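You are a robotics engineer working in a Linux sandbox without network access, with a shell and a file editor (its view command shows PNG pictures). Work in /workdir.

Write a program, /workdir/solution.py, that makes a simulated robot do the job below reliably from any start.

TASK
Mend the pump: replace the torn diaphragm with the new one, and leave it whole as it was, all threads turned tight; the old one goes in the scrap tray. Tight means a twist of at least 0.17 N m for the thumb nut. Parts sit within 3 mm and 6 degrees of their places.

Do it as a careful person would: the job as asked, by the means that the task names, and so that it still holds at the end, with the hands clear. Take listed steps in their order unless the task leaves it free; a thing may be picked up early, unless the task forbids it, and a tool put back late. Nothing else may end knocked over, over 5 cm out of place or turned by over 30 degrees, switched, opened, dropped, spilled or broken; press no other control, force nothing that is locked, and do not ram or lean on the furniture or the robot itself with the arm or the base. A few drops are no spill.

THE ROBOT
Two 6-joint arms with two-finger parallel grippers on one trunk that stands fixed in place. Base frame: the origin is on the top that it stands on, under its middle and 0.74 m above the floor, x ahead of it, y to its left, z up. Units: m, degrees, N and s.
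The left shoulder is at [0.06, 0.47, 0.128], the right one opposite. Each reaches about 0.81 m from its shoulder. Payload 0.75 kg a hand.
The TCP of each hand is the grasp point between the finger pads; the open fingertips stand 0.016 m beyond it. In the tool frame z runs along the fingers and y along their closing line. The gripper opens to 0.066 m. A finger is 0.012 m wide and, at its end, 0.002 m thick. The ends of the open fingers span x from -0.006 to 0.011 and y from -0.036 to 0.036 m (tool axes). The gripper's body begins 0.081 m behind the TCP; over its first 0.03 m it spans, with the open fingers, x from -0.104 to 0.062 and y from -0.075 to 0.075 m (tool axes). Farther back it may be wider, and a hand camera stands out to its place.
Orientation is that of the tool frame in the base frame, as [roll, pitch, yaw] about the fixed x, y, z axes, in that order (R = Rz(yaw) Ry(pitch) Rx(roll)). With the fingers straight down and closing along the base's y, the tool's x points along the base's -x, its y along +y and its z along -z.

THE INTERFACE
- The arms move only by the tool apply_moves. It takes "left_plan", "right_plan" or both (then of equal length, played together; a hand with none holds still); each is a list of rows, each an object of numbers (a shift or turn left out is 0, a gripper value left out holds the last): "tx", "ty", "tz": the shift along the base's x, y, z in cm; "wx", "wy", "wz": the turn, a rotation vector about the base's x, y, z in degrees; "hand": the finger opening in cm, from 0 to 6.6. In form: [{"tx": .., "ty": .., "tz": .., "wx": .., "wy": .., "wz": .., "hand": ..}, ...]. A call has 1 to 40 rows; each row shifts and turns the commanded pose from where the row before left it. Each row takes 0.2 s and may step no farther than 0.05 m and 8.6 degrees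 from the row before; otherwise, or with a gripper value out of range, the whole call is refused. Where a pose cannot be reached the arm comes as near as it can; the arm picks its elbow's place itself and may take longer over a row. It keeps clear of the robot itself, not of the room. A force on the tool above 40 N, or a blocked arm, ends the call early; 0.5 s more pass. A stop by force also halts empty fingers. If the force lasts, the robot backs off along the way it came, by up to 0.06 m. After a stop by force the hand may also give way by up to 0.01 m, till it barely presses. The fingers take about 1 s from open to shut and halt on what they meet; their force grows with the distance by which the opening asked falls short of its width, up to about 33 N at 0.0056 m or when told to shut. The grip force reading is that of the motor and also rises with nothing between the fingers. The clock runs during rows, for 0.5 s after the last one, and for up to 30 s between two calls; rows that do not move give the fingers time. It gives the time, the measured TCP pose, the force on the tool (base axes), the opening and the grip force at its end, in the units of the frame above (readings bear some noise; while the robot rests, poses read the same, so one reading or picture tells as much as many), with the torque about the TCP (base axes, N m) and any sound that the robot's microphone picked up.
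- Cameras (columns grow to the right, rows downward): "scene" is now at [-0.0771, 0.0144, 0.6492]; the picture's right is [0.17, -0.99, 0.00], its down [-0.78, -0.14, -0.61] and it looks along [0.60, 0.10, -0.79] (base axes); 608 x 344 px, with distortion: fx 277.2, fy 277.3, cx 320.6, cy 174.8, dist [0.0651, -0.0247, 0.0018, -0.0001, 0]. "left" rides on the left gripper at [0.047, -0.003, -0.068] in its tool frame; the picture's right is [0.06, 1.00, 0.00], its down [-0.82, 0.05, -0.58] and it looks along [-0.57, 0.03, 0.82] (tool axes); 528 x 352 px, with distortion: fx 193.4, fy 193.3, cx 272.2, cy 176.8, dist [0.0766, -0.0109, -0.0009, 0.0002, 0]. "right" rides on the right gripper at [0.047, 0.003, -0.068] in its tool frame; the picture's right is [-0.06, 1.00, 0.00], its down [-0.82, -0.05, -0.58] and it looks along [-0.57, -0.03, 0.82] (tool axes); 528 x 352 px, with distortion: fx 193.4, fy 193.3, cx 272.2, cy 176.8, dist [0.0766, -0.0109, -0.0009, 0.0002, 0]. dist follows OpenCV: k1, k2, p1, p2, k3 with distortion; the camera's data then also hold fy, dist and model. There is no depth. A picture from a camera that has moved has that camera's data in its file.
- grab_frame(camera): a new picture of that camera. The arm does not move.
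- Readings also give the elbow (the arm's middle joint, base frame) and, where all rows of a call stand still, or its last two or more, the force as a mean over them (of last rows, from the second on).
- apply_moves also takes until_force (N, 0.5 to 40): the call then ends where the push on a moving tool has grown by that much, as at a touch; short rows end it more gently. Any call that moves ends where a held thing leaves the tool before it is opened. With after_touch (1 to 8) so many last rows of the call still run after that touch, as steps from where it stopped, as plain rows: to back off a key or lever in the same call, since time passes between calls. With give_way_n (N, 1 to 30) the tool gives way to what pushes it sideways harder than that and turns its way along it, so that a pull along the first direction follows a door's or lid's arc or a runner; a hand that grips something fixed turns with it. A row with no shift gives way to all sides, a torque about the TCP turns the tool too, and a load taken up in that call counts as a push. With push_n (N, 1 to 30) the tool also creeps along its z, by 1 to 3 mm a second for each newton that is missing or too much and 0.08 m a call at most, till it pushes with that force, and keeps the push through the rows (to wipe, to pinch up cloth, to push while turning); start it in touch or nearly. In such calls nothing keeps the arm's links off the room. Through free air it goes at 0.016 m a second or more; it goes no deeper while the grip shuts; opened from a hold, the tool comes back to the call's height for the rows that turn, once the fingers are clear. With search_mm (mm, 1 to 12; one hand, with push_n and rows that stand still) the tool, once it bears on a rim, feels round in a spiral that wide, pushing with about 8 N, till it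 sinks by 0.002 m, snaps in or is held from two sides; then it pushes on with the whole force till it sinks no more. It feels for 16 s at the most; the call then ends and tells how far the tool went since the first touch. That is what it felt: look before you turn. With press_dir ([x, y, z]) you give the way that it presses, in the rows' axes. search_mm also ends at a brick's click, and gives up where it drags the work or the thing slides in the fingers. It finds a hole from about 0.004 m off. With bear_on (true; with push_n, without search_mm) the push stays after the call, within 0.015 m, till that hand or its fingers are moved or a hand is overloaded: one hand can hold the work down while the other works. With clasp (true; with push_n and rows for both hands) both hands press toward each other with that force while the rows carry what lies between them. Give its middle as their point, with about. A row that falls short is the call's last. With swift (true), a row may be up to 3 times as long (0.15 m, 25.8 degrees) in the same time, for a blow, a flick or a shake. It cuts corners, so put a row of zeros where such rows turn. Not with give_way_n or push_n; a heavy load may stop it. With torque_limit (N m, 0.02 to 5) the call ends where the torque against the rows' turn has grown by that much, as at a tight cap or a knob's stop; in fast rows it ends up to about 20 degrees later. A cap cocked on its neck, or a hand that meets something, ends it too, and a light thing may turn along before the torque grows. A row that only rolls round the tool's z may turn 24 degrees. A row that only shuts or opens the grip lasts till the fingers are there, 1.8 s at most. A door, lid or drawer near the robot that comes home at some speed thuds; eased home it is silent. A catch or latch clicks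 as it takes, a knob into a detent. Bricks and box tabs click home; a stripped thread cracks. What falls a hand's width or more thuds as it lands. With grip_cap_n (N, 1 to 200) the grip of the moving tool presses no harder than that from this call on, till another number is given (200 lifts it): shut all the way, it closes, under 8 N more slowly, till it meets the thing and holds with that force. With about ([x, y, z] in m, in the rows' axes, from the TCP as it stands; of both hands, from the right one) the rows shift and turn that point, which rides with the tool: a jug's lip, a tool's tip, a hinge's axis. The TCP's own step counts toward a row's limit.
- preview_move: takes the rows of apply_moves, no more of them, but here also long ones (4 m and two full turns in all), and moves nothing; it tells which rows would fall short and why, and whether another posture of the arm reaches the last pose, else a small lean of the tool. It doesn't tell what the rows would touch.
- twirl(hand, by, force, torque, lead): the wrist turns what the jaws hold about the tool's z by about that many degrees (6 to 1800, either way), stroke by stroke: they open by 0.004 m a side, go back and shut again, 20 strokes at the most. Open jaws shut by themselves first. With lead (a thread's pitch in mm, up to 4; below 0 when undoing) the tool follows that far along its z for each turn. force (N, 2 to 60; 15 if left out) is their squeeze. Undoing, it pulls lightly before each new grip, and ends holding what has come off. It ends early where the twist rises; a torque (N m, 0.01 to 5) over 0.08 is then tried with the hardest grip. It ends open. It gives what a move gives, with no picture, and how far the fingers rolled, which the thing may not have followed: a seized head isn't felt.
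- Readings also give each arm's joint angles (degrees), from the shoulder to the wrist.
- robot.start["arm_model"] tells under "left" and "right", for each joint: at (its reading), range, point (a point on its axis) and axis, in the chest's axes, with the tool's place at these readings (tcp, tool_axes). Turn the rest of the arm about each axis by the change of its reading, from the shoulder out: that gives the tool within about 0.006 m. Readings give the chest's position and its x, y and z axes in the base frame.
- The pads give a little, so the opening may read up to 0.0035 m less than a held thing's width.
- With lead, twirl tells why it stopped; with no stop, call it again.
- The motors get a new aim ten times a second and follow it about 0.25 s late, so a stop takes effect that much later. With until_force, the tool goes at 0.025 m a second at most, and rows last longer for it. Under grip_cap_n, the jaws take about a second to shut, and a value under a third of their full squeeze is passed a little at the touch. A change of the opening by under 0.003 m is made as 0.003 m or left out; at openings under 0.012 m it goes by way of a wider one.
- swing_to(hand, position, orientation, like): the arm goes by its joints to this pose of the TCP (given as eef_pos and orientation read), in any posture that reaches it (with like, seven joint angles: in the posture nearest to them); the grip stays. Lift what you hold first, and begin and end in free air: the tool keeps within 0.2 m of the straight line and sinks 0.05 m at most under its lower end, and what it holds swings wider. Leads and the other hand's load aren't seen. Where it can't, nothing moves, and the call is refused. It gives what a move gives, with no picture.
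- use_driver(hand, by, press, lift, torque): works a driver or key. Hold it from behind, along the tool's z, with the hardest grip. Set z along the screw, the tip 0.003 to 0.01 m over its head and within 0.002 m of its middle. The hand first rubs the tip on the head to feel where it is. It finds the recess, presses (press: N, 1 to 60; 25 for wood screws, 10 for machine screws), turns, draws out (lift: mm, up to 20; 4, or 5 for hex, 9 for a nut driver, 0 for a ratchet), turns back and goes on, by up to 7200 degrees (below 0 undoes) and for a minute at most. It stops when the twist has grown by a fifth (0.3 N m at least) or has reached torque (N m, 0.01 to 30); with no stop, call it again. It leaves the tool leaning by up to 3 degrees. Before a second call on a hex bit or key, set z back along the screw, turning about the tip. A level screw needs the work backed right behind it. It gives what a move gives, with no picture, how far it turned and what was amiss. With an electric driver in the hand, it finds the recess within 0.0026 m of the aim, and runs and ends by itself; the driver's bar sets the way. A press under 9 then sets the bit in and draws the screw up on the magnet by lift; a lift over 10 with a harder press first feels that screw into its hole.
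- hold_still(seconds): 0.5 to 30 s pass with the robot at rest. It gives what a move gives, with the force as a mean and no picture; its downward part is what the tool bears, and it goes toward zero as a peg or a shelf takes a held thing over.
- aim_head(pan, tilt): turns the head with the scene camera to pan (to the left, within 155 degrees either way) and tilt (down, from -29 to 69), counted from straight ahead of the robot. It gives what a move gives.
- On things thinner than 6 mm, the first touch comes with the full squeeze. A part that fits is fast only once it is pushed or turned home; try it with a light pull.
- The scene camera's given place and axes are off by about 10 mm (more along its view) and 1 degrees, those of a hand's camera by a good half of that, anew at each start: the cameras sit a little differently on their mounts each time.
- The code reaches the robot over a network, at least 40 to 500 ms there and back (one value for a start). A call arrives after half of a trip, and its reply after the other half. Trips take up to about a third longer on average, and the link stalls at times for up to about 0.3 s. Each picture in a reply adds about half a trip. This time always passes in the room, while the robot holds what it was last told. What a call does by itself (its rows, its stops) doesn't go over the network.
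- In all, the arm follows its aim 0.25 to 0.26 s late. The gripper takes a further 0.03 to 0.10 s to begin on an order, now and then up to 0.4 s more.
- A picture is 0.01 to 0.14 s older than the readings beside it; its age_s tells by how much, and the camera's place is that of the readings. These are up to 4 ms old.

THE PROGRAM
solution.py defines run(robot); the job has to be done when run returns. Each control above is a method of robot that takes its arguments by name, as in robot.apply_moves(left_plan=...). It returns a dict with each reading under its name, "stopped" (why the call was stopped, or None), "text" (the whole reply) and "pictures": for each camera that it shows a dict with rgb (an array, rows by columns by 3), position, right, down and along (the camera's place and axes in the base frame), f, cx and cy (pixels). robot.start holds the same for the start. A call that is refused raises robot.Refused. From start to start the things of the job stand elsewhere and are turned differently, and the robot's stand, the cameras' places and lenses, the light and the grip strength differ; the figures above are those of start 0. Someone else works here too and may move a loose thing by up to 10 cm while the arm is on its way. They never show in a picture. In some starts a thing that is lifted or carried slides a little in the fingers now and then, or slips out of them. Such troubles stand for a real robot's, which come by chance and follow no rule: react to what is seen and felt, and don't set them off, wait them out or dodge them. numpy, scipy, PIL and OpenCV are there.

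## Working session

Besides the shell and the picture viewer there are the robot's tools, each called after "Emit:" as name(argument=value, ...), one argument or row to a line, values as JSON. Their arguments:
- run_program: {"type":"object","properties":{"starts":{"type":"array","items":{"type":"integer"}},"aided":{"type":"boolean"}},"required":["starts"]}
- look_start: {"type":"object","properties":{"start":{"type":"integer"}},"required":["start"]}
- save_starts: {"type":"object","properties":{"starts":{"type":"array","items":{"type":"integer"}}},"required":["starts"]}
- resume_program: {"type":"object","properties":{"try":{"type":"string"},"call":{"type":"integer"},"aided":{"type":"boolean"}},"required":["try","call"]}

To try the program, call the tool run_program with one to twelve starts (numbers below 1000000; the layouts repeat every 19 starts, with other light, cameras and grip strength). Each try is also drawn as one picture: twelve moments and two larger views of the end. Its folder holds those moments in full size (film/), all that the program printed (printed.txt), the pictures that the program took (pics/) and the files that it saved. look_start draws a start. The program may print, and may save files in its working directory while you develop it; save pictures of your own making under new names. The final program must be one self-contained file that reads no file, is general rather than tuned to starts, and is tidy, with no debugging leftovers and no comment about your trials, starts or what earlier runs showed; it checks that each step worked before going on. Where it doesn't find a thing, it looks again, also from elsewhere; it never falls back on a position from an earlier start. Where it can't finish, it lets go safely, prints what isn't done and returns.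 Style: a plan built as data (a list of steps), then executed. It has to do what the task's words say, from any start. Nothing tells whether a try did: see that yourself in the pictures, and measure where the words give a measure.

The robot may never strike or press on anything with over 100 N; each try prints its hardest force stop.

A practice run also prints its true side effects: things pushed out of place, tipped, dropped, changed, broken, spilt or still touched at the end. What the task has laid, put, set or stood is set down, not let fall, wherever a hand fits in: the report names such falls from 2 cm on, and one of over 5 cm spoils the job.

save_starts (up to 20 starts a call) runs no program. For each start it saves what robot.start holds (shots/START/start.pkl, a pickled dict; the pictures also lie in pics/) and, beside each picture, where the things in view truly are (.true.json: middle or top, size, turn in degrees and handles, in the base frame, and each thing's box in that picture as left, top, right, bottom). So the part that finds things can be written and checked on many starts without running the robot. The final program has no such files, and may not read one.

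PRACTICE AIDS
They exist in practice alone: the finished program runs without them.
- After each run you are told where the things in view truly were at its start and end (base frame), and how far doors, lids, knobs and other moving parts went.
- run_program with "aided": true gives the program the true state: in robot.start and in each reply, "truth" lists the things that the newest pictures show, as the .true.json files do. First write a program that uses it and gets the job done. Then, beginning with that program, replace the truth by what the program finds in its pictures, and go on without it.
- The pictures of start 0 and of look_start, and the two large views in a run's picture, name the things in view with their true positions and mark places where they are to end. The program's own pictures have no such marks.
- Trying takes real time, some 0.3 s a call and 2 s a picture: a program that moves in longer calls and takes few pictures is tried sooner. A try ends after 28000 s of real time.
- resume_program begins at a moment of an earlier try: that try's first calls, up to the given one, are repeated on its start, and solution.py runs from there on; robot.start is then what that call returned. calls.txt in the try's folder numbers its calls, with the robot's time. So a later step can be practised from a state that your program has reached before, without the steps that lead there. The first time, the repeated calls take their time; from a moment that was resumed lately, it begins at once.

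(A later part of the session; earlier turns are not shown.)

```bash
cd /workdir; cat src/e_arm.py src/f_room.py
```

```text
# ---------------------------------------------------------------- an arm

JOINTS = [0, 1, 3, 4, 5, 6]
PAD_MIDDLE = 0.002


class Chain:
    """The kinematics of an arm's six moving joints, in radians."""

    def __init__(self, start, side):
        model = start["arm_model"][side]
        chest = frame(start["chest position"], np.array(start["chest axes"]).T)
        self.zero, self.limits = np.radians(model["at"])[JOINTS], np.radians(model["range"])[JOINTS]
        self.points = carry(chest, np.array(model["point"])[JOINTS])
        axes = np.array(model["axis"])[JOINTS] @ chest[:3, :3].T
        self.axes = axes / np.linalg.norm(axes, axis=1)[:, None]
        self.tool = chest @ frame(model["tcp"], Rotation.from_matrix(np.array(model["tool_axes"]).T).as_matrix())
        self.shoulder = self.points[1]
        self.anticlockwise = -np.sign(self.axes[5] @ self.tool[:3, 2])

    def links(self, joints):
        """The tool's pose, and a point on each joint with its axis."""
        moved, points, axes = np.eye(4), [], []
        for point, axis, angle in zip(self.points, self.axes, joints - self.zero):
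            points.append(carry(moved, point))
            axes.append(moved[:3, :3] @ axis)
            rotation = turn(axis * angle)
            moved = moved @ frame(point - rotation @ point, rotation)
        return moved @ self.tool, np.array(points), np.array(axes)

    def pose(self, joints):
        return self.links(joints)[0]

    def jacobian(self, joints):
        pose, points, axes = self.links(joints)
        return pose, np.vstack([np.cross(axes, pose[:3, 3] - points).T, axes.T])

    def solve(self, pose, joints):
        for _ in range(30):
            reached, moves = self.jacobian(joints)
            step = np.linalg.solve(moves.T @ moves + 1e-6 * np.eye(6), moves.T @ apart(pose, reached))
            joints = joints + step * 0.4 / max(np.abs(step).max(), 0.4)
            if np.abs(step).max() < 1e-5:
                break
        return joints

    def bearing(self, place):
        return np.degrees(np.arctan2(*(place - self.shoulder)[1::-1]))

    def posture(self, pose):
        """Joints with the elbow up that reach a pose with some room to spare, or None."""
        wrist = carry(pose, np.array([0, 0, -0.2]))
        over_own_base = abs(self.bearing(wrist)) > 110 and span(frame(self.shoulder), pose) < 0.21
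        if over_own_base or not 0.2 < np.linalg.norm(wrist - self.shoulder) < 0.597:
            return None
        joints = np.radians([self.bearing(wrist) * self.axes[0, 2], 10, 90, 0, 80, 0])
        joints[5] = np.radians(wrap(yaw_of(pose) - yaw_of(self.pose(joints)))) * self.anticlockwise
        joints = self.solve(pose, joints)
        low, high = self.limits.T + np.radians([[6], [-6]])
        folded = joints[4] > np.radians(113) and abs(joints[5]) > np.pi / 2
        fits = np.all((low < joints) & (joints < high)) and not folded
        return joints if fits and np.abs(apart(pose, self.pose(joints))).max() < 1e-3 else None


class Calibration:
    """Kalman filter for what an arm's readings miss.

    Its state: joint offsets, the camera's place on the tool, and the poses of the pump and of one loose thing.
    """
    SLOTS = {"pump": slice(12, 18), "loose": slice(18, 24)}

    def __init__(self, chain, mount):
        self.chain, self.nominal_mount = chain, mount
        self.anchors = dict.fromkeys(self.SLOTS, np.eye(4))
        self.state = np.zeros(24)
        self.spread = np.diag(np.r_[0.015, 0.015, 0.015, 0.04, 0.04, 0.04, [0.005] * 3, [0.008] * 3, [0] * 12] ** 2)

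    def tool(self, joints):
        return self.chain.pose(joints + self.state[:6])

    def mount(self):
        return self.nominal_mount @ twist(self.state[6:12])

    def place(self, slot):
        return self.anchors[slot] @ twist(self.state[self.SLOTS[slot]])

    def expect(self, slot, pose, height_error, lean_error):
        """Start afresh with a thing near this pose."""
        part, axes = self.SLOTS[slot], np.kron(np.eye(2), pose[:3, :3])
        errors = np.array([0.02, 0.02, height_error, lean_error, lean_error, 0.15])
        self.anchors = {**self.anchors, slot: pose}
        self.state[part], self.spread[part], self.spread[:, part] = 0, 0, 0
        self.spread[part, part] = axes.T @ np.diag(errors ** 2) @ axes

    def linearise(self, slot, joints, state):
        """A slot's pose in the camera's frame (None: the tool's), its slopes, and what the state can't explain."""
        def seen(x):
            in_camera = inv(self.nominal_mount @ twist(x[6:12]))
            if slot is None:
                return in_camera
            return in_camera @ inv(self.chain.pose(joints + x[:6])) @ self.anchors[slot] @ twist(x[self.SLOTS[slot]])
        pose = seen(state)
        lever = np.eye(6)
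        lever[:3, 3:] = -np.cross(AXES, (inv(pose) @ inv(self.mount()))[:3, 3]).T
        wobble = lever @ np.diag(np.repeat([0.0004, 0.0015], 3) ** 2) @ lever.T * (1 if slot else 0.01)
        return pose, slopes(lambda step: untwist(inv(pose) @ seen(state + step)), 24), wobble

    def predict(self, slot, joints):
        pose, moves, wobble = self.linearise(slot, joints, self.state)
        return pose, moves @ self.spread @ moves.T + wobble

    def update(self, slot, joints, fit):
        state = self.state
        for _ in range(3):
            pose, moves, wobble = self.linearise(slot, joints, state)
            noise = np.linalg.inv(fit.information + np.eye(6)) + wobble
            gain = self.spread @ moves.T @ np.linalg.inv(moves @ self.spread @ moves.T + noise)
            state = self.state + gain @ (untwist(inv(pose) @ fit.pose) + moves @ (state - self.state))
        kept = np.eye(24) - gain @ moves
        self.state, self.spread = state, kept @ self.spread @ kept.T + gain @ noise @ gain.T


class Friction:
    """Kalman filter for how far each soft joint rests from its command: a sag, and a lag either way."""
    LAG = np.radians([0.15, 0.90, 0.47, 0.11, 0.15, 0.10])

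    def __init__(self):
        self.state = np.r_[np.radians([0, -1, -0.25, 0, 0, 0]), self.LAG]
        self.spread = np.diag(np.radians([0.1, 0.3, 0.3, 0.15, 0.15, 0.1, 0.03, 0.1, 0.07, 0.03, 0.03, 0.03]) ** 2)

    def lead(self, way):
        return self.state[:6] + way * self.state[6:]

    def learn(self, way, travel, lead):
        far = np.abs(travel).max()
        self.spread += np.diag(np.r_[0.0003 + min(far, 0.5) * np.array([8, 20, 15, 12, 12, 6]) / 1000,
                                     (0.005 + 0.15 * min(far, 1)) * self.LAG] ** 2)
        for joint in np.flatnonzero(way):
            moves = np.r_[np.eye(6)[joint], np.eye(6)[joint] * way]
            miss = lead[joint] - moves @ self.state
            if (abs(travel[joint]) > np.radians(0.08) or miss * way[joint] > 0) and abs(miss) < np.radians(2):
                gain = self.spread @ moves / (moves @ self.spread @ moves + np.radians(0.05) ** 2)
                self.state += gain * miss
                self.spread -= np.outer(gain, moves @ self.spread)
        self.state[6:] = np.clip(self.state[6:], 0.5 * self.LAG, 1.6 * self.LAG)


def finger_corners(gap, side):
    """Corners of a finger that the hand's camera sees, in the tool's frame."""
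    corners = [(0.0088, 0, 0.016), (-0.00105, 0, 0.016), (-0.02317, 0.00619, -0.045),
               (0.00883, 0.0017, 0.016), (0.01704, 0.0199, -0.025)]
    return (corners + AXES[1] * gap / 2) * (1, side, 1)


def fingers_shape(gap):
    shape = Shape()
    for side in (-1, 1):
        corners = finger_corners(gap, side)
        for a, b, count in ((0, 1, 8), (1, 2, 40), (3, 4, 30)):
            shape.line(corners[a], corners[b], count, np.array([1, 0, -1.0]))
    return shape


class Arm:
    """Moves one arm to where it truly is meant to be, and takes its pictures."""

    def __init__(self, robot, side):
        self.robot, self.side = robot, side
        self.chain, self.friction = Chain(robot.start, side), Friction()
        camera = View(robot.start["pictures"][side]).place
        self.calibration = Calibration(self.chain, inv(self.read_pose(robot.start)) @ camera)
        self.load = self.grip = self.command = None
        self.way, self.grip_seen, self.finger_quality = np.zeros(6), False, 0.92
        self.read(robot.start)
        self.find_fingers(robot.start["pictures"][side])

    def read_pose(self, reply):
        axes = Rotation.from_euler("xyz", reply[self.side + "_orientation"], degrees=True).as_matrix()
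        return frame(reply[self.side + "_eef_pos"], axes)

    def read(self, reply):
        joints = np.radians(reply[self.side + "_joint angles"])[JOINTS]
        self.joints = (joints + self.chain.solve(self.read_pose(reply), joints)) / 2
        self.gap = reply[self.side + "_finger_gap"]
        self.lift, self.torque = reply[self.side + "_force"][2], reply[self.side + "_torque"][2]

    @property
    def pose(self):
        return self.calibration.tool(self.joints)

    def reach_to(self, pose):
        return span(frame(self.chain.shoulder), pose)

    def posture(self, pose):
        joints = self.chain.posture(pose)
        return None if joints is None else joints - self.calibration.state[:6]

    def take_command(self):
        """Give the arm a known command where it stands; at the start and after a stop it has none."""
        if self.command is None:
            command = self.joints + self.friction.lead(0)
            pose = self.chain.pose(command)
            self.read(self.robot.swing_to(
                hand=self.side, position=pose[:3, 3].tolist(), like=np.insert(np.degrees(command), 2, 0).tolist(),
                orientation=Rotation.from_matrix(pose[:3, :3]).as_euler("xyz", degrees=True).tolist()))
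            self.command, self.way = command, np.zeros(6)

    def play(self, commands, opening=None, wait=0, **options):
        """Run through joint commands, one a row; the fingers move after some. False if a torque limit ended it."""
        poses = [self.chain.pose(command) for command in [self.command, *commands]]
        steps = [apart(b, a) * np.repeat([100, 180 / np.pi], 3) for a, b in zip(poses, poses[1:])]
        rows = [dict(zip(("tx", "ty", "tz", "wx", "wy", "wz"), step.tolist())) for step in steps]
        if opening is not None:
            rows[wait:] = [dict(row, hand=100 * opening) for row in rows[wait:]]
        for first in range(0, len(rows), 40):
            self.command = None
            reply = self.robot.apply_moves(**{self.side + "_plan": rows[first:first + 40]}, **options)
            self.read(reply)
            if self.load and (self.gap < self.load.kind.width - 0.008 or "left the tool" in reply["text"]):
                lost, self.load = self.load, None
                lost.place(self.pose @ self.grip, astray=True)
                raise Setback(f"the {lost.name} slipped out of the fingers")
            if reply["stopped"] and "torque_limit" in options:
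                return False
            if reply["stopped"] or "out of reach" in reply["text"]:
                raise Setback(f"the {self.side} arm was stopped: {reply['stopped'] or 'out of reach'}")
        self.command = commands[-1]
        return True

    def follow(self, path, free=True):
        """Lead each joint along a path by its sag and its lag; in free air, learn both on arrival."""
        self.take_command()
        before, aim, way, commands = self.joints, self.joints, np.zeros(6), []
        for joints in path:
            moving = np.abs(joints - aim) > np.radians(0.025)
            way, aim = np.where(moving, np.sign(joints - aim), way), np.where(moving, joints, aim)
            commands.append(np.where(way, aim + self.friction.lead(way), self.command))
        self.play(commands + commands[-1:] * 2)
        self.way = np.where(way, way, self.way)
        if free:
            self.friction.learn(way, self.joints - before, self.command - self.joints)

    def sweep(self, joints):
        """Go to a posture with all joints turning evenly."""
        poses = [self.chain.pose(q) for q in np.linspace(self.joints, joints, 9)]
        steps = np.array([apart(b, a) for a, b in zip(poses, poses[1:])])
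        rows = 8 * max(np.linalg.norm(steps[:, :3], axis=1).max() / 0.025,
                       np.linalg.norm(steps[:, 3:], axis=1).max() / np.radians(6))
        shares = np.r_[0.3, 1:int(rows) + 2] / (int(rows) + 1)
        self.follow(self.joints + np.outer(shares, joints - self.joints))

    def move(self, pose, step=0.012, free=True):
        """Go to a nearby pose in a straight line."""
        start, offsets = self.pose, self.calibration.state[:6]
        way = apart(pose, start)
        rows = int(max(np.linalg.norm(way[:3]) / step, np.linalg.norm(way[3:]) / np.radians(5))) + 1
        path = [self.joints + offsets]
        for row in range(rows):
            path.append(self.chain.solve(between(start, pose, (row + 1) / rows), path[-1]))
        self.follow(path[1:] - offsets, free)

    def settle(self, pose, level=0.0004, height=0.0012):
        """Creep on to a pose, sparing the two stiff joints where the wrist can make up for them."""
        allowed = np.r_[level, level, height, [np.radians(0.4)] * 3]
        for _ in range(6):
            reached, moves = self.chain.jacobian(self.joints + self.calibration.state[:6])
            miss, moves = apart(pose, reached) / allowed, moves / allowed[:, None]
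            if np.linalg.norm(miss) < 1.4:
                return
            options = []
            for stiff in ((), (1,), (2,), (1, 2)):
                used, step = [0, *stiff, 3, 4, 5], np.zeros(6)
                step[used] = np.linalg.lstsq(moves[:, used], miss, rcond=None)[0]
                jolt = sum(np.sum((moves[:, j] * np.radians(0.05 if step[j] * self.way[j] > 0 else 0.12)) ** 2)
                           for j in stiff)
                options.append((np.sum((moves @ step - miss) ** 2) + jolt, step))
            self.follow([self.joints + min(options, key=lambda option: option[0])[1]])

    def lower(self, pose, push=9):
        """Go straight down in steps, shorter where the arm is stiff. Returns how far above a pose it came to bear."""
        aim = height = self.pose[2, 3] - pose[2, 3]
        idle, step = max(self.lift, 0), min(0.008 * self.reach_to(pose), 0.0035)
        while height > 0.0015 and height - aim < 2 * step and self.lift < idle + push:
            aim = max(aim - step, 0) if aim > 0.0015 else aim - 0.002
            self.move(shifted(pose, UP * aim), 0.02, free=False)
            height, idle = self.pose[2, 3] - pose[2, 3], min(idle, max(self.lift, 0))
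        return height

    def fingers(self, opening, force=None):
        """Set the fingers, with the joints eased first so that the hand neither presses nor creeps."""
        self.take_command()
        self.way = np.zeros(6)
        self.play([self.joints + self.friction.lead(0)] * 4, opening, 2, **({"grip_cap_n": force} if force else {}))

    def roll(self, by, **options):
        """Turn the last joint's command alone, by degrees anticlockwise from above."""
        self.take_command()
        goal = self.command + np.eye(6)[5] * np.radians(by) * self.chain.anticlockwise
        return self.play(np.linspace(self.command, goal, int(abs(by) / 23) + 2)[1:], **options)

    @property
    def rolled(self):
        return np.degrees(self.joints[5]) * self.chain.anticlockwise

    def find_fingers(self, picture):
        """Learn how the camera sits against the fingers; each picture that fails lowers the demand on the next."""
        if self.finger_quality and not self.load:
            fit = self.observe(View(picture), None, fingers_shape(self.gap), self.finger_quality,
                               tries=24, reach=24, enough=2)
            self.finger_quality = None if fit else self.finger_quality - 0.04

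    def look(self):
        """A picture from the hand, with the fingers masked."""
        picture = self.robot.grab_frame(camera=self.side)["pictures"][self.side]
        self.find_fingers(picture)
        mount = self.calibration.mount()
        view = View(picture, self.pose @ mount)
        for side, edge in ((-1, 0), (1, view.width)):
            tip, far_tip, root, ridge_tip, ridge = view.project(carry(inv(mount), finger_corners(self.gap, side)))
            root = far_tip + (root - far_tip) * (view.height - far_tip[1]) / (root[1] - far_tip[1])
            knee = ridge_tip + (ridge - ridge_tip) * 35 / max(ridge[1] - ridge_tip[1], 12)
            corners = [ridge_tip, tip, far_tip, root, (edge, view.height), (edge, knee[1] - 8), knee]
            cv2.fillPoly(view.mask, [np.rint(corners).astype(np.int32)], 1)
        view.mask = cv2.dilate(view.mask, np.ones((7, 7), np.uint8))
        return view

    def covers(self):
        """What the hand holds, as it stands before the camera."""
        return [(self.load.kind.shape, inv(self.calibration.mount()) @ self.grip)] if self.load else []

    def observe(self, view, slot, shape, least=0.6, **options):
        """Fit a shape where the calibration expects it, and learn from a good fit."""
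        fit = measure(view, shape, *self.calibration.predict(slot, self.joints), self.covers(), **options)
        if fit.quality < least:
            return None
        self.calibration.update(slot, self.joints, fit)
        return fit

    def hold(self, thing, pose):
        """Note that the pads have shut on a thing at this pose, which centres it and turns it square."""
        kind, grip = thing.kind, inv(self.pose) @ pose
        pitch = np.degrees(np.arctan2(grip[0, 2], grip[2, 2]))
        yaw = 180 * (pitch > 0) if kind is NUT else 90 * round(yaw_of(pitched(-pitch) @ grip) / 90)
        self.grip = frame(carry(grip, UP * kind.middle) * (1, 0, 1)) @ pitched(pitch) @ upright(-UP * kind.middle, yaw)
        self.load, self.grip_seen = thing, True
        thing.place()

    def see_grip(self, view):
        """Measure how the load sits in the fingers, where it may have slid or swung. Returns by how much it has."""
        kind, grip, mount = self.load.kind, self.grip, self.calibration.mount()
        pivot, down, fits = frame(carry(grip, UP * kind.middle)), -self.pose[2, :3] * (1, 0, 1), []
        moves = slopes(lambda step: untwist(inv(grip) @ pivot @ twist(step) @ inv(pivot) @ grip), 6)
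        for slide, swing, handicap in ((0, 0.015, 0), (0.007, 0.015, 0.06), (0.007, 0.25, 0.15)):
            spread = np.diag(np.square([0.001, 0.001, 0.001, 0.015, swing, 0.04]))
            spread[:3, :3] += np.outer(down, down) * slide ** 2
            guess = inv(mount) @ shifted(grip, down * slide)
            fit = measure(view, kind.shape, guess, moves @ spread @ moves.T, tries=24 if slide else 6)
            fits.append((fit.quality - handicap, fit))
            if fits[-1][0] > 0.72:
                break
        fit = max(fits, key=lambda scored: scored[0])[1]
        self.grip_seen = fit.quality > 0.55
        self.grip = mount @ fit.pose if self.grip_seen else grip
        return distance(self.grip, grip)

    def look_past_load(self):
        """A picture that checks the grip, and then has the load masked."""
        view = self.look()
        self.see_grip(view)
        view.hide(*self.covers()[0])
        return view

    @property
    def holds_square(self):
        kind = self.load.kind
        slid = np.linalg.norm(carry(self.grip, UP * kind.middle) - (PAD_MIDDLE, 0, kind.depth))
        return self.grip_seen and slid < 0.008 and lean_of(DOWNWARD @ self.grip) < 9


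# ---------------------------------------------------------------- keeping clear

Block = namedtuple("Block", "pose centre half rounding")
BENCH = Block(np.eye(4), -UP, np.array([9, 9, 1.0]), 0.025)
POLE = [Block(np.eye(4), UP * 0.02, UP * 0.02, 0.058),
        Block(frame((-0.095, 0, 0.345), turn((0, -0.333, 0))), np.zeros(3), UP * 0.29, 0.038)]
BOARD = frame((0, -0.028, 0.1325), turn((-0.477, 0, 0)))
LEVELS = [(0.09, 0.6), (0.14, 0.6), (0.21, 0.6), (0.26, 0.6), (0.33, 0.6), (0.22, 0.3), (0.33, 0.3)]
SHEET = Shape().box(0.235, 0.02, -0.174, 0.174, (0, 0, 0), edges="")


def leaflet_blocks(pose):
    return [Block(pose @ BOARD, np.array([0, 0.03, 0]), np.array([0.21, 0.03, 0.149]), 0.02),
            Block(pose, UP * 0.01, np.array([0.21, 0.0965, 0.01]), 0.02)]


def shell(low, high):
    """Points on the faces of a box."""
    axes = [np.linspace(a, b, int((b - a) / 0.014) + 2) for a, b in zip(low, high)]
    points = np.array(list(product(*axes)))
    return points[(np.isclose(points, low) | np.isclose(points, high)).any(1)]


GRIPPER = np.vstack([shell((-0.03, -0.076, -0.103), (0.03, 0.076, -0.068)),
                     shell((0.03, -0.014, -0.092), (0.063, 0.014, -0.064)),
                     shell((-0.108, -0.026, -0.145), (-0.03, 0.026, -0.09)),
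                     shell((-0.033, -0.033, -0.2), (0.033, 0.033, -0.1))])
FINGER = np.vstack([np.linspace(a, b, 7) for a, b in (
    ((0.009, 0.003, 0.016), (0.028, 0.034, -0.06)), ((-0.002, 0.003, 0.016), (-0.028, 0.034, -0.06)),
    ((0.003, 0, 0.016), (0, 0, -0.06)))])


def clearances(arm, postures, blocks, gap=0.066):
    """For each posture, the least distance from the arm, its hand and its load to the blocks."""
    hand = [GRIPPER] + [(FINGER + AXES[1] * gap / 2) * (1, side, 1) for side in (-1, 1)]
    for centre, half, rounding in arm.load.kind.shape.solids() if arm.load else ():
        hand.append(carry(arm.grip, shell(centre - half - 0.8 * rounding, centre + half + 0.8 * rounding)))
    hand, bodies = np.vstack(hand), []
    for joints in postures:
        pose, points, _ = arm.chain.links(joints + arm.calibration.state[:6])
        bodies.append(np.vstack([carry(pose, hand), *np.linspace(points[1:4], points[2:5], 10)]))
    bodies, thickness = np.array(bodies), np.r_[np.zeros(len(hand)), np.full(30, 0.035)]
    least = np.full(len(bodies), np.inf)
    for pose, centre, half, rounding in blocks:
        beyond = np.abs(carry(inv(pose), bodies) - centre) - half
        outside = np.linalg.norm(np.maximum(beyond, 0), axis=2) + np.minimum(beyond.max(2), 0)
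        least = np.minimum(least, (outside - thickness).min(1) - rounding)
    return least


def room(arm, poses, blocks, gap=0.066):
    """The clearance at the tightest of some tool poses; below zero if one is out of reach."""
    postures = [arm.posture(pose) for pose in poses]
    return -1 if any(joints is None for joints in postures) else clearances(arm, postures, blocks, gap).min()


def choose(arm, options, blocks, gap=0.066, least=0.004):
    """Of (tool pose, handicap, value) options, the value whose pose has most room, straight down to it."""
    best = (-np.inf, None)
    for pose, handicap, value in sorted(options, key=lambda option: option[1]):
        if 0.03 - handicap > best[0] and (posture := arm.posture(pose)) is not None:
            clear = room(arm, [shifted(pose, UP * height) for height in (0, 0.02, 0.045)], blocks, gap)
            merit = min(clear, 0.03) - handicap - 0.002 * abs(posture[5]) - 0.001 * abs(posture[5] - arm.joints[5])
            if clear > least and merit > best[0]:
                best = (merit, value)
    return best[1]


def raised(arm, joints, height, reach):
    """A posture with the same bearing and roll, the fingers down, at least so high and at most so far out."""
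    chain, place = arm.chain, arm.chain.pose(joints)[:3, 3]
    lifted, outward = np.r_[place[:2], max(place[2], height)], (place - chain.shoulder) * (1, 1, 0)
    yaw = chain.bearing(place) + np.degrees(joints[5]) * chain.anticlockwise
    for inward in np.arange(max(1 - reach / np.linalg.norm(outward), 0), 0.7, 0.04):
        if (posture := chain.posture(fingers_down(lifted - outward * inward, yaw))) is not None:
            return posture
    return None


def cheapest_path(arm, stops, blocks, least):
    """The way from the first posture to the second through others; a leg is checked only once it is wanted."""
    def tolls(postures):
        clear = clearances(arm, postures, blocks, arm.gap)
        return np.where(clear > least, 20 * ramp(clear, 0.03, -0.07) ** 2, np.inf)

    stops = np.array([q for q in stops if q is not None])
    lengths = np.linalg.norm((stops[:, None] - stops) * (0.45, 0.45, 0.35, 0.2, 0.2, 0.1), axis=2)
    costs, checked = 0.03 + lengths + np.add.outer(*[tolls(stops) / 2] * 2), lengths < 0.02
    for _ in range(800):
        path, onward = [0], dijkstra(costs + 0.1 * lengths * ~checked, indices=1, return_predecessors=True)[1]
        while onward[path[-1]] >= 0:
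            path.append(onward[path[-1]])
        legs = [leg for leg in zip(path, path[1:]) if not checked[leg]]
        if not legs:
            return list(stops[path[1:]])
        a, b = min(legs, key=min)
        costs[[a, b], [b, a]] += tolls(np.linspace(stops[a], stops[b], int(lengths[a, b] / 0.02) + 2)[1:-1]).sum()
        checked[[a, b], [b, a]] = True
    return []


def best_route(arm, goal, blocks):
    """Postures that lead to the goal, short and clear: over the two ends or, failing that, by stops all about."""
    ends, blocks, chance = [arm.joints, goal], blocks + [BENCH], np.random.default_rng(0)
    at_ends = clearances(arm, ends, blocks, arm.gap).min() - 0.003
    stops = ends + [raised(arm, np.r_[a[:5], b[5]], *level) for a, b in product(ends, ends) for level in LEVELS]
    about = (raised(arm, end + chance.normal(size=6) * (0.3, 0, 0, 0, 0, 0.7), *chance.uniform((0, 0.25), (0.33, 0.9)))
             for end in ends * 70)
    return (cheapest_path(arm, stops, blocks, min(at_ends, 0.012))
            or cheapest_path(arm, [*stops, *about], blocks, min(at_ends, 0.003)))
```

```bash
cd /workdir; sed -n 1,400p src/g_job.py
```

```text
# ---------------------------------------------------------------- the bench: getting about and finding things

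class Bench:
    """What is known of the bench, and the means to get about on it and to learn more."""

    def __init__(self, robot):
        self.robot = robot
        self.arms = [Arm(robot, side) for side in ("left", "right")]
        self.nuts = [Thing(f"{which} nut", NUT, seat) for which, seat in zip(("first", "second"), NUT_SEATS)]
        self.head = Thing("head", HEAD, HEAD_SEAT)
        self.torn = Thing("torn diaphragm", DIAPHRAGM, DIAPHRAGM_SEAT)
        self.new = Thing("new diaphragm", DIAPHRAGM, DIAPHRAGM_SEAT)
        self.new.place(laid=True, astray=True)
        self.things = [*self.nuts, self.head, self.torn, self.new]
        self.fitter = self.pump = self.tray = self.leaflet = self.free = None
        self.resting = set()

    def other(self, arm):
        return self.arms[arm is self.arms[0]]

    def holder(self, thing):
        return next((arm for arm in self.arms if arm.load is thing), None)

    def loose(self, but=None):
        return [thing for thing in self.things if thing.pose is not None and not thing.astray and thing is not but]

    def assembly(self):
        return Shape((STAND, np.zeros(3)), *((t.kind.shape, t.seat) for t in self.things if t.seat is not None))

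    def blocks(self, but=None, pump=True):
        placed = [(t.kind.shape, t.pose) for t in self.loose(but)] + [(TRAY, self.tray)]
        placed += [(self.assembly(), self.pump)] * pump
        blocks = [Block(pose, *solid) for shape, pose in placed if pose is not None for solid in shape.solids()]
        return blocks + POLE + ([] if self.leaflet is None else leaflet_blocks(self.leaflet))

    def travel(self, arm, pose):
        """Take one arm to a pose while the other rests."""
        self.rest(self.other(arm))
        self.resting.discard(arm)
        self.journey(arm, pose)

    def gets_to(self, arm, pose):
        """Travel to a pose if there is a way."""
        try:
            self.travel(arm, pose)
        except NoWay:
            return False
        return True

    def journey(self, arm, pose):
        goal = arm.posture(pose)
        route = [] if goal is None else best_route(arm, goal, self.blocks())
        if not route:
            raise NoWay(f"the {arm.side} arm has no clear way")
        for joints in route:
            arm.sweep(joints)
            if np.linalg.norm(apart(arm.calibration.tool(joints), arm.pose)[:3]) > 0.02:
                arm.command = None
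                raise Setback(f"the {arm.side} arm fell short")

    def rest(self, arm):
        if arm not in self.resting:
            self.journey(arm, fingers_down(arm.chain.shoulder * (1, 1, 0) + (0.24, 0, 0.335), 0))
            self.resting.add(arm)

    def rest_both(self):
        for arm in self.arms:
            self.rest(arm)

    # ---- looking from the head

    def scan(self, pans, tilt=62):
        views = []
        for pan in pans:
            self.robot.aim_head(pan=pan, tilt=tilt)
            views.append(View(self.robot.grab_frame(camera="scene")["pictures"]["scene"]))
        return views

    def find_leaflet(self):
        views = [View(self.robot.start["pictures"]["scene"])] + self.scan((-130, -65, 0, 65, 130))
        score, pose = search(views, leaflet_cues(), (0.1, 0), 0.75, 0.01, range(0, 360, 4), count=1)[0]
        self.leaflet = pose if score > 0.48 else None

    def spot(self, cues, step, yaws, least, views=()):
        """Yields (pose, view) of likely finds, best first, from more and more turns of the head."""
        for pans, tilt in ((None, 0), ((0,), 62), ((45, -45), 55), ((90, -90), 66)):
            if pans:
                self.rest_both()
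                views = self.scan(pans, tilt)
            hits = [(*hit, view) for view in views for hit in search([view], cues, (0.2, 0), 0.62, step, yaws)]
            yield from (hit[1:] for hit in sorted(hits, key=lambda hit: -hit[0]) if hit[0] > least)

    def find_tray(self, views=()):
        pose, _ = next(self.spot(TRAY_CUES, 0.005, range(0, 180, 6), 0.4, views), (None, None))
        if pose is None:
            raise Setback("the scrap tray is not to be seen")
        self.tray = pose

    def survey(self):
        """Find the pump and the tray, and note for each place how far the bare bench reaches round it."""
        self.rest_both()
        views = self.scan((50, -50, 0))
        self.pump, _ = next(self.spot(PUMP_CUES, 0.003, range(0, 360, 10), 0.62, views), (None, None))
        if self.pump is None:
            raise Setback("the pump is not to be seen")
        self.find_tray(views)
        grid = level_grid((0.2, 0), 60, 0.01, 0.0)
        green = sum(top_view([view], "green", grid)[0] for view in views) > 0.5
        green = cv2.morphologyEx(green.astype(np.uint8), cv2.MORPH_CLOSE, np.ones((2, 2), np.uint8))
        self.free = np.c_[grid[..., :2].reshape(-1, 2), cv2.distanceTransform(green, cv2.DIST_L2, 5).ravel() * 0.01]
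        self.fitter = min(self.arms, key=lambda arm: arm.reach_to(self.pump))

    # ---- looking at the pump from the hand

    def round_the_pump(self):
        """Yields the fitting hand's pictures of the pump from one side after another."""
        arm = self.fitter
        bearing = arm.chain.bearing(self.pump[:3, 3])
        for turned, back, height in ((0, 0.03, 0.25), (70, 0.03, 0.22), (140, 0.02, 0.2), (-60, 0.04, 0.2),
                                     (-130, 0.02, 0.2), (0, 0.05, 0.195), (35, 0.06, 0.23), (-30, 0.0, 0.22)):
            pose = fingers_down((*self.pump[:2, 3], height), bearing + turned) @ frame((back, 0, 0))
            if room(arm, [pose], self.blocks()) > 0.012 and self.gets_to(arm, pose):
                yield arm.look()

    def measure_pump(self):
        """Look at the pump from several sides, which calibrates the fitting arm and places the leaflet better."""
        views = []
        for view in self.round_the_pump():
            if self.see_pump(view, 0.65) if views else self.first_sight(view):
                views.append(view)
            if len(views) == 6:
                break
        if len(views) < 3:
            raise Setback("the pump could not be measured")
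        if self.leaflet is not None:
            yaws = yaw_of(self.leaflet) + np.arange(-6, 7, 1.5)
            score, pose = search(views, leaflet_cues(), self.leaflet[:2, 3], 0.04, 0.004, yaws, count=1)[0]
            self.leaflet = pose if score > 0.62 else self.leaflet

    def first_sight(self, view):
        """Find the pump in a hand's picture, and which way its arrow points."""
        arm, options = self.fitter, dict(pinned=at(0.15, circle(0.02, 2)), tries=40)
        score, pose = search([view], PUMP_CUES, self.pump[:2, 3], 0.07, 0.002, range(0, 360, 6), count=1)[0]
        arm.calibration.expect("pump", pose, 0.002, 0.004)
        fit = measure(view, self.assembly(), *arm.calibration.predict("pump", arm.joints), **options)
        if score < 0.4 or fit.quality < 0.65:
            return None
        arm.calibration.expect("pump", pose @ facing(HEAD, view, fit.pose @ frame(HEAD_SEAT)), 0.002, 0.004)
        return self.see_pump(view, 0.65, **options)

    def see_pump(self, view, least=0.6, **options):
        fit = self.fitter.observe(view, "pump", self.assembly(), least, **options)
        self.pump = self.fitter.calibration.place("pump")
        return fit

    def see_seated(self, thing, view):
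        """Whether a part shows at its home on the pump. If so it is noted there, a nut at the height seen."""
        self.see_pump(view)
        kind, play = thing.kind, THREAD_LENGTH / 2 * (thing.kind is NUT)
        seated = inv(view.place) @ self.pump @ frame(thing.home + UP * play)
        errors = [0.0007, 0.0007, 0.001 + play, 0.02, 0.02, 0.02]
        fit = measure(view, kind.shape, seated, np.diag(np.square(errors)))
        miss = untwist(inv(seated) @ fit.pose)
        if fit.quality < 0.52 or np.hypot(*miss[:2]) > 0.0025 or abs(miss[2]) > 0.003 + play:
            return False
        thing.place(seat=thing.home + UP * (play + np.clip(miss[2], -play, play)))
        return True

    def see_askew(self, nut, view):
        """Whether a nut hangs askew on the tip of its stud. If so it is noted there; the next grip rights it."""
        tip, errors = nut.home + UP * THREAD_LENGTH, [0.002, 0.002, 0.003, 0.3, 0.3, 0.02]
        fit = measure(view, NUT.shape, inv(view.place) @ self.pump @ frame(tip), np.diag(np.square(errors)), tries=40)
        if fit.quality > 0.65:
            nut.place(seat=tip)
        return fit.quality > 0.65

    def check_seat(self, thing):
        if not self.see_seated(thing, self.fitter.look()):
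            thing.place(self.pump @ frame(thing.seat), astray=True)
            raise Setback(f"the {thing.name} does not show on its seat")

    # ---- looking for loose things

    def may_be(self, thing, pose, view):
        """False for a find that is another thing, floats in the air, or lies behind the pump or the leaflet."""
        pump, eye, top = self.assembly(), view.place[:3, 3], pose[None, :3, 3] + UP * 0.015
        screens = [(pump, self.pump)] + [(NUT.shape, self.pump @ frame(seat)) for seat in NUT_SEATS]
        screens += [] if self.leaflet is None else [(SHEET, self.leaflet @ BOARD)]
        if any(shape.hides(carry(inv(place), eye), carry(inv(place), top))[0] for shape, place in screens):
            return False
        spot = (inv(self.pump) @ pose)[:2, 3]
        floors = [centre[2] + half[2] for centre, half in pump.boxes if np.all(np.abs(spot) < half[:2])] or [0]
        rests = thing.kind is not NUT or np.abs(np.array(floors) - pose[2, 3]).min() < 0.003
        others = [(t, t.pose) for t in self.loose(thing)]
        others += [(nut, self.pump @ frame(nut.seat)) for nut in self.nuts if nut.seat is not None]
        return rests and all(span(pose, place) > 0.4 * (thing.kind.width + t.kind.width) for t, place in others)

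    def see_loose(self, arm, thing, view, place):
        """Search a picture for a loose thing round a place, and measure it. True if it is there."""
        kind = thing.kind
        hits = search([view], kind.cues, place[:2, 3], 0.14, 0.0015, kind.yaws)
        for centre, half in self.assembly().boxes if kind is NUT and not thing.laid else ():
            hits += search([view], kind.cues, self.pump[:2, 3], 0.09, 0.0015, kind.yaws, centre[2] + half[2])
        for score, pose in sorted(hits, key=lambda hit: span(hit[1], place) - hit[0]):
            if score > 0.45 and self.may_be(thing, pose, view):
                if kind is NUT and not thing.laid:
                    thing.views = thing.views[-3:] if span(pose, thing.pose) < 0.02 else []
                    pose = likeliest_lie(thing.views + [view], pose[:3, 3])
                arm.calibration.expect("loose", pose, *((0.002, 0.007) if thing.laid else (0.005, 0.08)))
                if self.track(arm, thing, view, pinned=at(kind.middle, circle(0.015, 2))):
                    return True
        return False

    def track(self, arm, thing, view, **options):
        """Measure a loose thing where the arm expects it, and which way round it lies."""
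        fit = arm.observe(view, "loose", thing.kind.shape, **options)
        if fit:
            thing.pose, thing.astray = arm.calibration.place("loose") @ facing(thing.kind, view, fit.pose), False
            thing.views.append(view)
        return fit

    def see_again(self, arm, thing, least=0.6):
        """Look once more at a thing that this arm has just seen. True if it lies where and as it did."""
        before, view = thing.pose, arm.look()
        seen = self.track(arm, thing, view, least=least) or self.see_loose(arm, thing, view, before)
        same = bool(seen) and span(thing.pose, before) < 0.012 and thing.pose[:3, 2] @ before[:3, 2] > 0.87
        thing.laid &= same
        return same

    def viewpoints(self, arm, place):
        """Yields clear tool poses, best first, from which the hand's camera sees a place."""
        options, blocks, pump = [], self.blocks(), self.assembly()
        patch = carry(inv(self.pump), at(0.015, circle(0.025, 6, place[:2, 3])))
        for yaw, (back, height) in product(range(0, 360, 30), ((0.055, 0.11), (0.01, 0.11), (0.09, 0.17),
                                                               (0.02, 0.17), (0.03, 0.22), (0.14, 0.22))):
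            pose = fingers_down((*place[:2, 3], height), yaw) @ frame((back, 0, 0))
            if (posture := arm.posture(pose)) is not None:
                hidden = pump.hides((inv(self.pump) @ pose @ arm.calibration.mount())[:3, 3], patch, 0.003).mean()
                options.append((height + abs(back - height / 2) + 0.02 * abs(posture[5]) + 0.4 * hidden, pose))
        return (pose for _, pose in sorted(options, key=lambda o: o[0]) if room(arm, [pose], blocks) > 0.02)

    def round_about(self, arm, place, *tried):
        """Yields the hand's pictures of a place, each from a side not yet tried; only the first may be from low."""
        for pose in self.viewpoints(arm, place):
            side = yaw_of(pose @ DOWNWARD)
            if all(pose[2, 3] > 0.15 and abs(wrap(side - other)) > 80 for other in tried):
                tried += (side,)
                if self.gets_to(arm, pose):
                    yield arm.look()

    def confirm(self, arm, thing):
        """See a fallen thing from a second side, which tells how it lies and unmasks what only looked like it."""
        found, side = thing.pose, np.degrees(np.arctan2(*apart(thing.pose, thing.views[-1].place)[1::-1]))
        return any(self.see_loose(arm, thing, view, found) and span(thing.pose, found) < 0.02
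                   for view in islice(self.round_about(arm, found, side), 2))

    def sight(self, arm, thing, place, sides=2):
        """Go and look round a place for a loose thing, from other sides if the first shows nothing."""
        last = thing.pose
        for view in islice(self.round_about(arm, place), sides):
            if self.see_loose(arm, thing, view, place) and (thing.laid or self.confirm(arm, thing)):
                return True
            thing.pose, thing.astray = last, True
        return False

    def guesses(self, thing):
        """Yields places to look at, each with a number of sides: the last one, the head's finds, and all round."""
        kind, tried = thing.kind, []
        if thing.pose is not None:
            yield thing.pose, 3
        for pose, view in self.spot(kind.cues, 0.0025, kind.yaws, 0.7):
            if len(tried) < 5 and self.may_be(thing, pose, view) and all(span(pose, t) > 0.05 for t in tried):
                tried.append(pose)
                yield pose, 2
        centre = (self.pump if thing.pose is None else thing.pose)[:2, 3]
        for place in at(0, circle(0.17, 6, centre), circle(0.34, 10, centre)):
            yield frame(place), 1

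    def find(self, thing):
        """Look for a thing that is astray: on the pump if it was lost over that, and then on the bench."""
        if not thing.astray:
            return
        if thing.pose is not None and span(thing.pose, self.pump) < 0.07 and thing.pose[2, 3] > 0.09:
            for view in islice(self.round_the_pump(), 3):
                if self.see_seated(thing, view) or thing.kind is NUT and self.see_askew(thing, view):
                    return
        for place, sides in self.guesses(thing):
            if self.sight(min(self.arms, key=lambda arm: arm.reach_to(place)), thing, place, sides):
                return
        raise Setback(f"the {thing.name} is not to be seen")


# ---------------------------------------------------------------- the job: taking, laying down and fitting

CARRY_FORCE, SPIN_FORCE, FULL_FORCE = 16, 10, 200
PITCHES, MOST_LEAN = (0, -22, 22, -32, 32, -40, 40), 41
PROBES = [(0, 0), (0, 0), *circle(0.0016, 6), *circle(0.003, 6)]
NUT_GRASP_HEIGHT, NUT_CLEARED = 0.022, 0.034
TIGHT, AIMED_TWIST = 0.2, 0.25


def grasp(kind, pose, yaw, pitch=0.0):
    """The tool's pose on a thing that lies at a pose, with the fingertips off the ground."""
    middle = pose @ frame(UP * kind.middle) @ pitched(-tilt_of(kind, pose))
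    tool = middle @ upright(UP * 0, yaw) @ pitched(pitch) @ fingers_down((PAD_MIDDLE, 0, kind.depth), 0)
    tips = np.vstack([finger_corners(kind.opening, side)[:2] for side in (-1, 1)])
    return shifted(tool, UP * max(heights(kind, pose).min() + 0.003 - carry(tool, tips)[:, 2].min(), 0))


def turns_up(nut):
    return (nut.seat[2] - nut.home[2]) / THREAD_LENGTH * THREAD_TURNS


def seat_after(nut, turns):
    """Where a nut sits once it is turned up its thread by so many turns more."""
    return nut.home + UP * THREAD_LENGTH * np.clip((turns_up(nut) + turns) / THREAD_TURNS, 0, 1)


def covered(view, colour, place, cells):
    """The share of the ground round a place that shows in a picture and is not of a colour."""
    layer, shown = top_view([view], colour, level_grid(place[:2, 3], cells, 0.004, 0.003))
    return np.mean((layer < 0.2) & (shown > 0))


class Job(Bench):
    """The actions that the plan is made of. Each goes on from wherever things are, so it can be tried again."""

    def descend(self, arm, pose, top):
        """Bring the open fingers down round something whose top is at this height."""
        arm.move(above := shifted(pose, UP * max(top + 0.022 - pose[2, 3], 0)))
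        arm.settle(above, 0.0008, 0.002)
        short = arm.lower(pose)
        if short > 0.007:
            raise Setback("the fingers stopped short on the way down")
        arm.settle(shifted(pose, UP * short * (short > 0.002)), 0.0007)

    def shut_on(self, arm, thing, pose, force=CARRY_FORCE):
        arm.fingers(0, force)
        if abs(arm.gap - thing.kind.width) > 0.004:
            arm.fingers(thing.kind.opening)
            thing.place(pose, astray=True)
            raise Setback(f"the fingers missed the {thing.name}")

    def let_go(self, arm, rise):
        thing, arm.load = arm.load, None
        arm.fingers(thing.kind.opening)
        arm.move(shifted(arm.pose, UP * rise))

    def seating(self, thing, grip):
        """The pose on the pump, if any, to which the fitting arm can bring a thing that it holds so."""
        places = [upright(thing.home, yaw) for yaw in thing.kind.same]
        return choose(self.fitter, [(self.pump @ place @ inv(grip), 0, place) for place in places],
                      self.blocks(but=thing, pump=False), thing.kind.opening)

    def grasps(self, arm, thing, pose):
        """Options for taking a thing: best with the fingers down or, if it is tipped, half way to its axis."""
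        kind, options = thing.kind, []
        for yaw in kind.grasps:
            unfit = arm is self.fitter and kind is not NUT and self.seating(
                thing, inv(grasp(kind, np.eye(4), yaw))) is None
            for pitch in PITCHES:
                tool = grasp(kind, pose, yaw, pitch)
                lean = max(abs(pitch), lean_of(inv(pose) @ tool @ DOWNWARD))
                if abs(tool[:3, 1] @ pose[:3, 2]) < 0.1:
                    options.append((tool, 0.001 * lean + 0.05 * unfit, tool))
        return options

    def take_up(self, thing, first):
        """Pick a loose thing up, with the first arm if it can."""
        kind, seen = thing.kind, False
        reach = {arm: arm.reach_to(thing.pose) for arm in self.arms}
        for arm in sorted(self.arms, key=lambda arm: 0 if arm is first and reach[arm] < 0.58 else reach[arm]):
            if reach[arm] < 0.68 and self.sight(arm, thing, thing.pose):
                seen = True
                tool = choose(arm, self.grasps(arm, thing, thing.pose), self.blocks(but=thing), kind.opening, 0.002)
                if tool is not None:
                    break
        else:
            thing.place(thing.pose, astray=not seen)
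            raise Setback(f"no hand can get at the {thing.name}" if seen else f"the {thing.name} is not where it was")
        self.travel(arm, shifted(tool, UP * 0.045))
        arm.fingers(kind.opening)
        if not self.see_again(arm, thing, 0.75):
            raise Setback(f"the {thing.name} does not lie as it did")
        tool = min((tool for tool, _, _ in self.grasps(arm, thing, thing.pose)),
                   key=lambda tool: np.linalg.norm(apart(tool, arm.pose)[3:]))
        self.descend(arm, tool, heights(kind, thing.pose).max())
        if not self.see_again(arm, thing):
            raise Setback(f"the {thing.name} does not lie between the fingers")
        self.shut_on(arm, thing, thing.pose)
        arm.hold(thing, thing.pose)
        arm.move(shifted(arm.pose, UP * 0.04))
        arm.see_grip(arm.look())

    def take_off(self, thing):
        """Draw the head or the diaphragm up off the studs."""
        arm, kind = self.fitter, thing.kind
        holds = [grasp(kind, frame(thing.seat), yaw) for yaw in kind.grasps]
        hold = choose(arm, [(self.pump @ hold, 0, hold) for hold in holds], self.blocks(pump=False))
        if hold is None:
```

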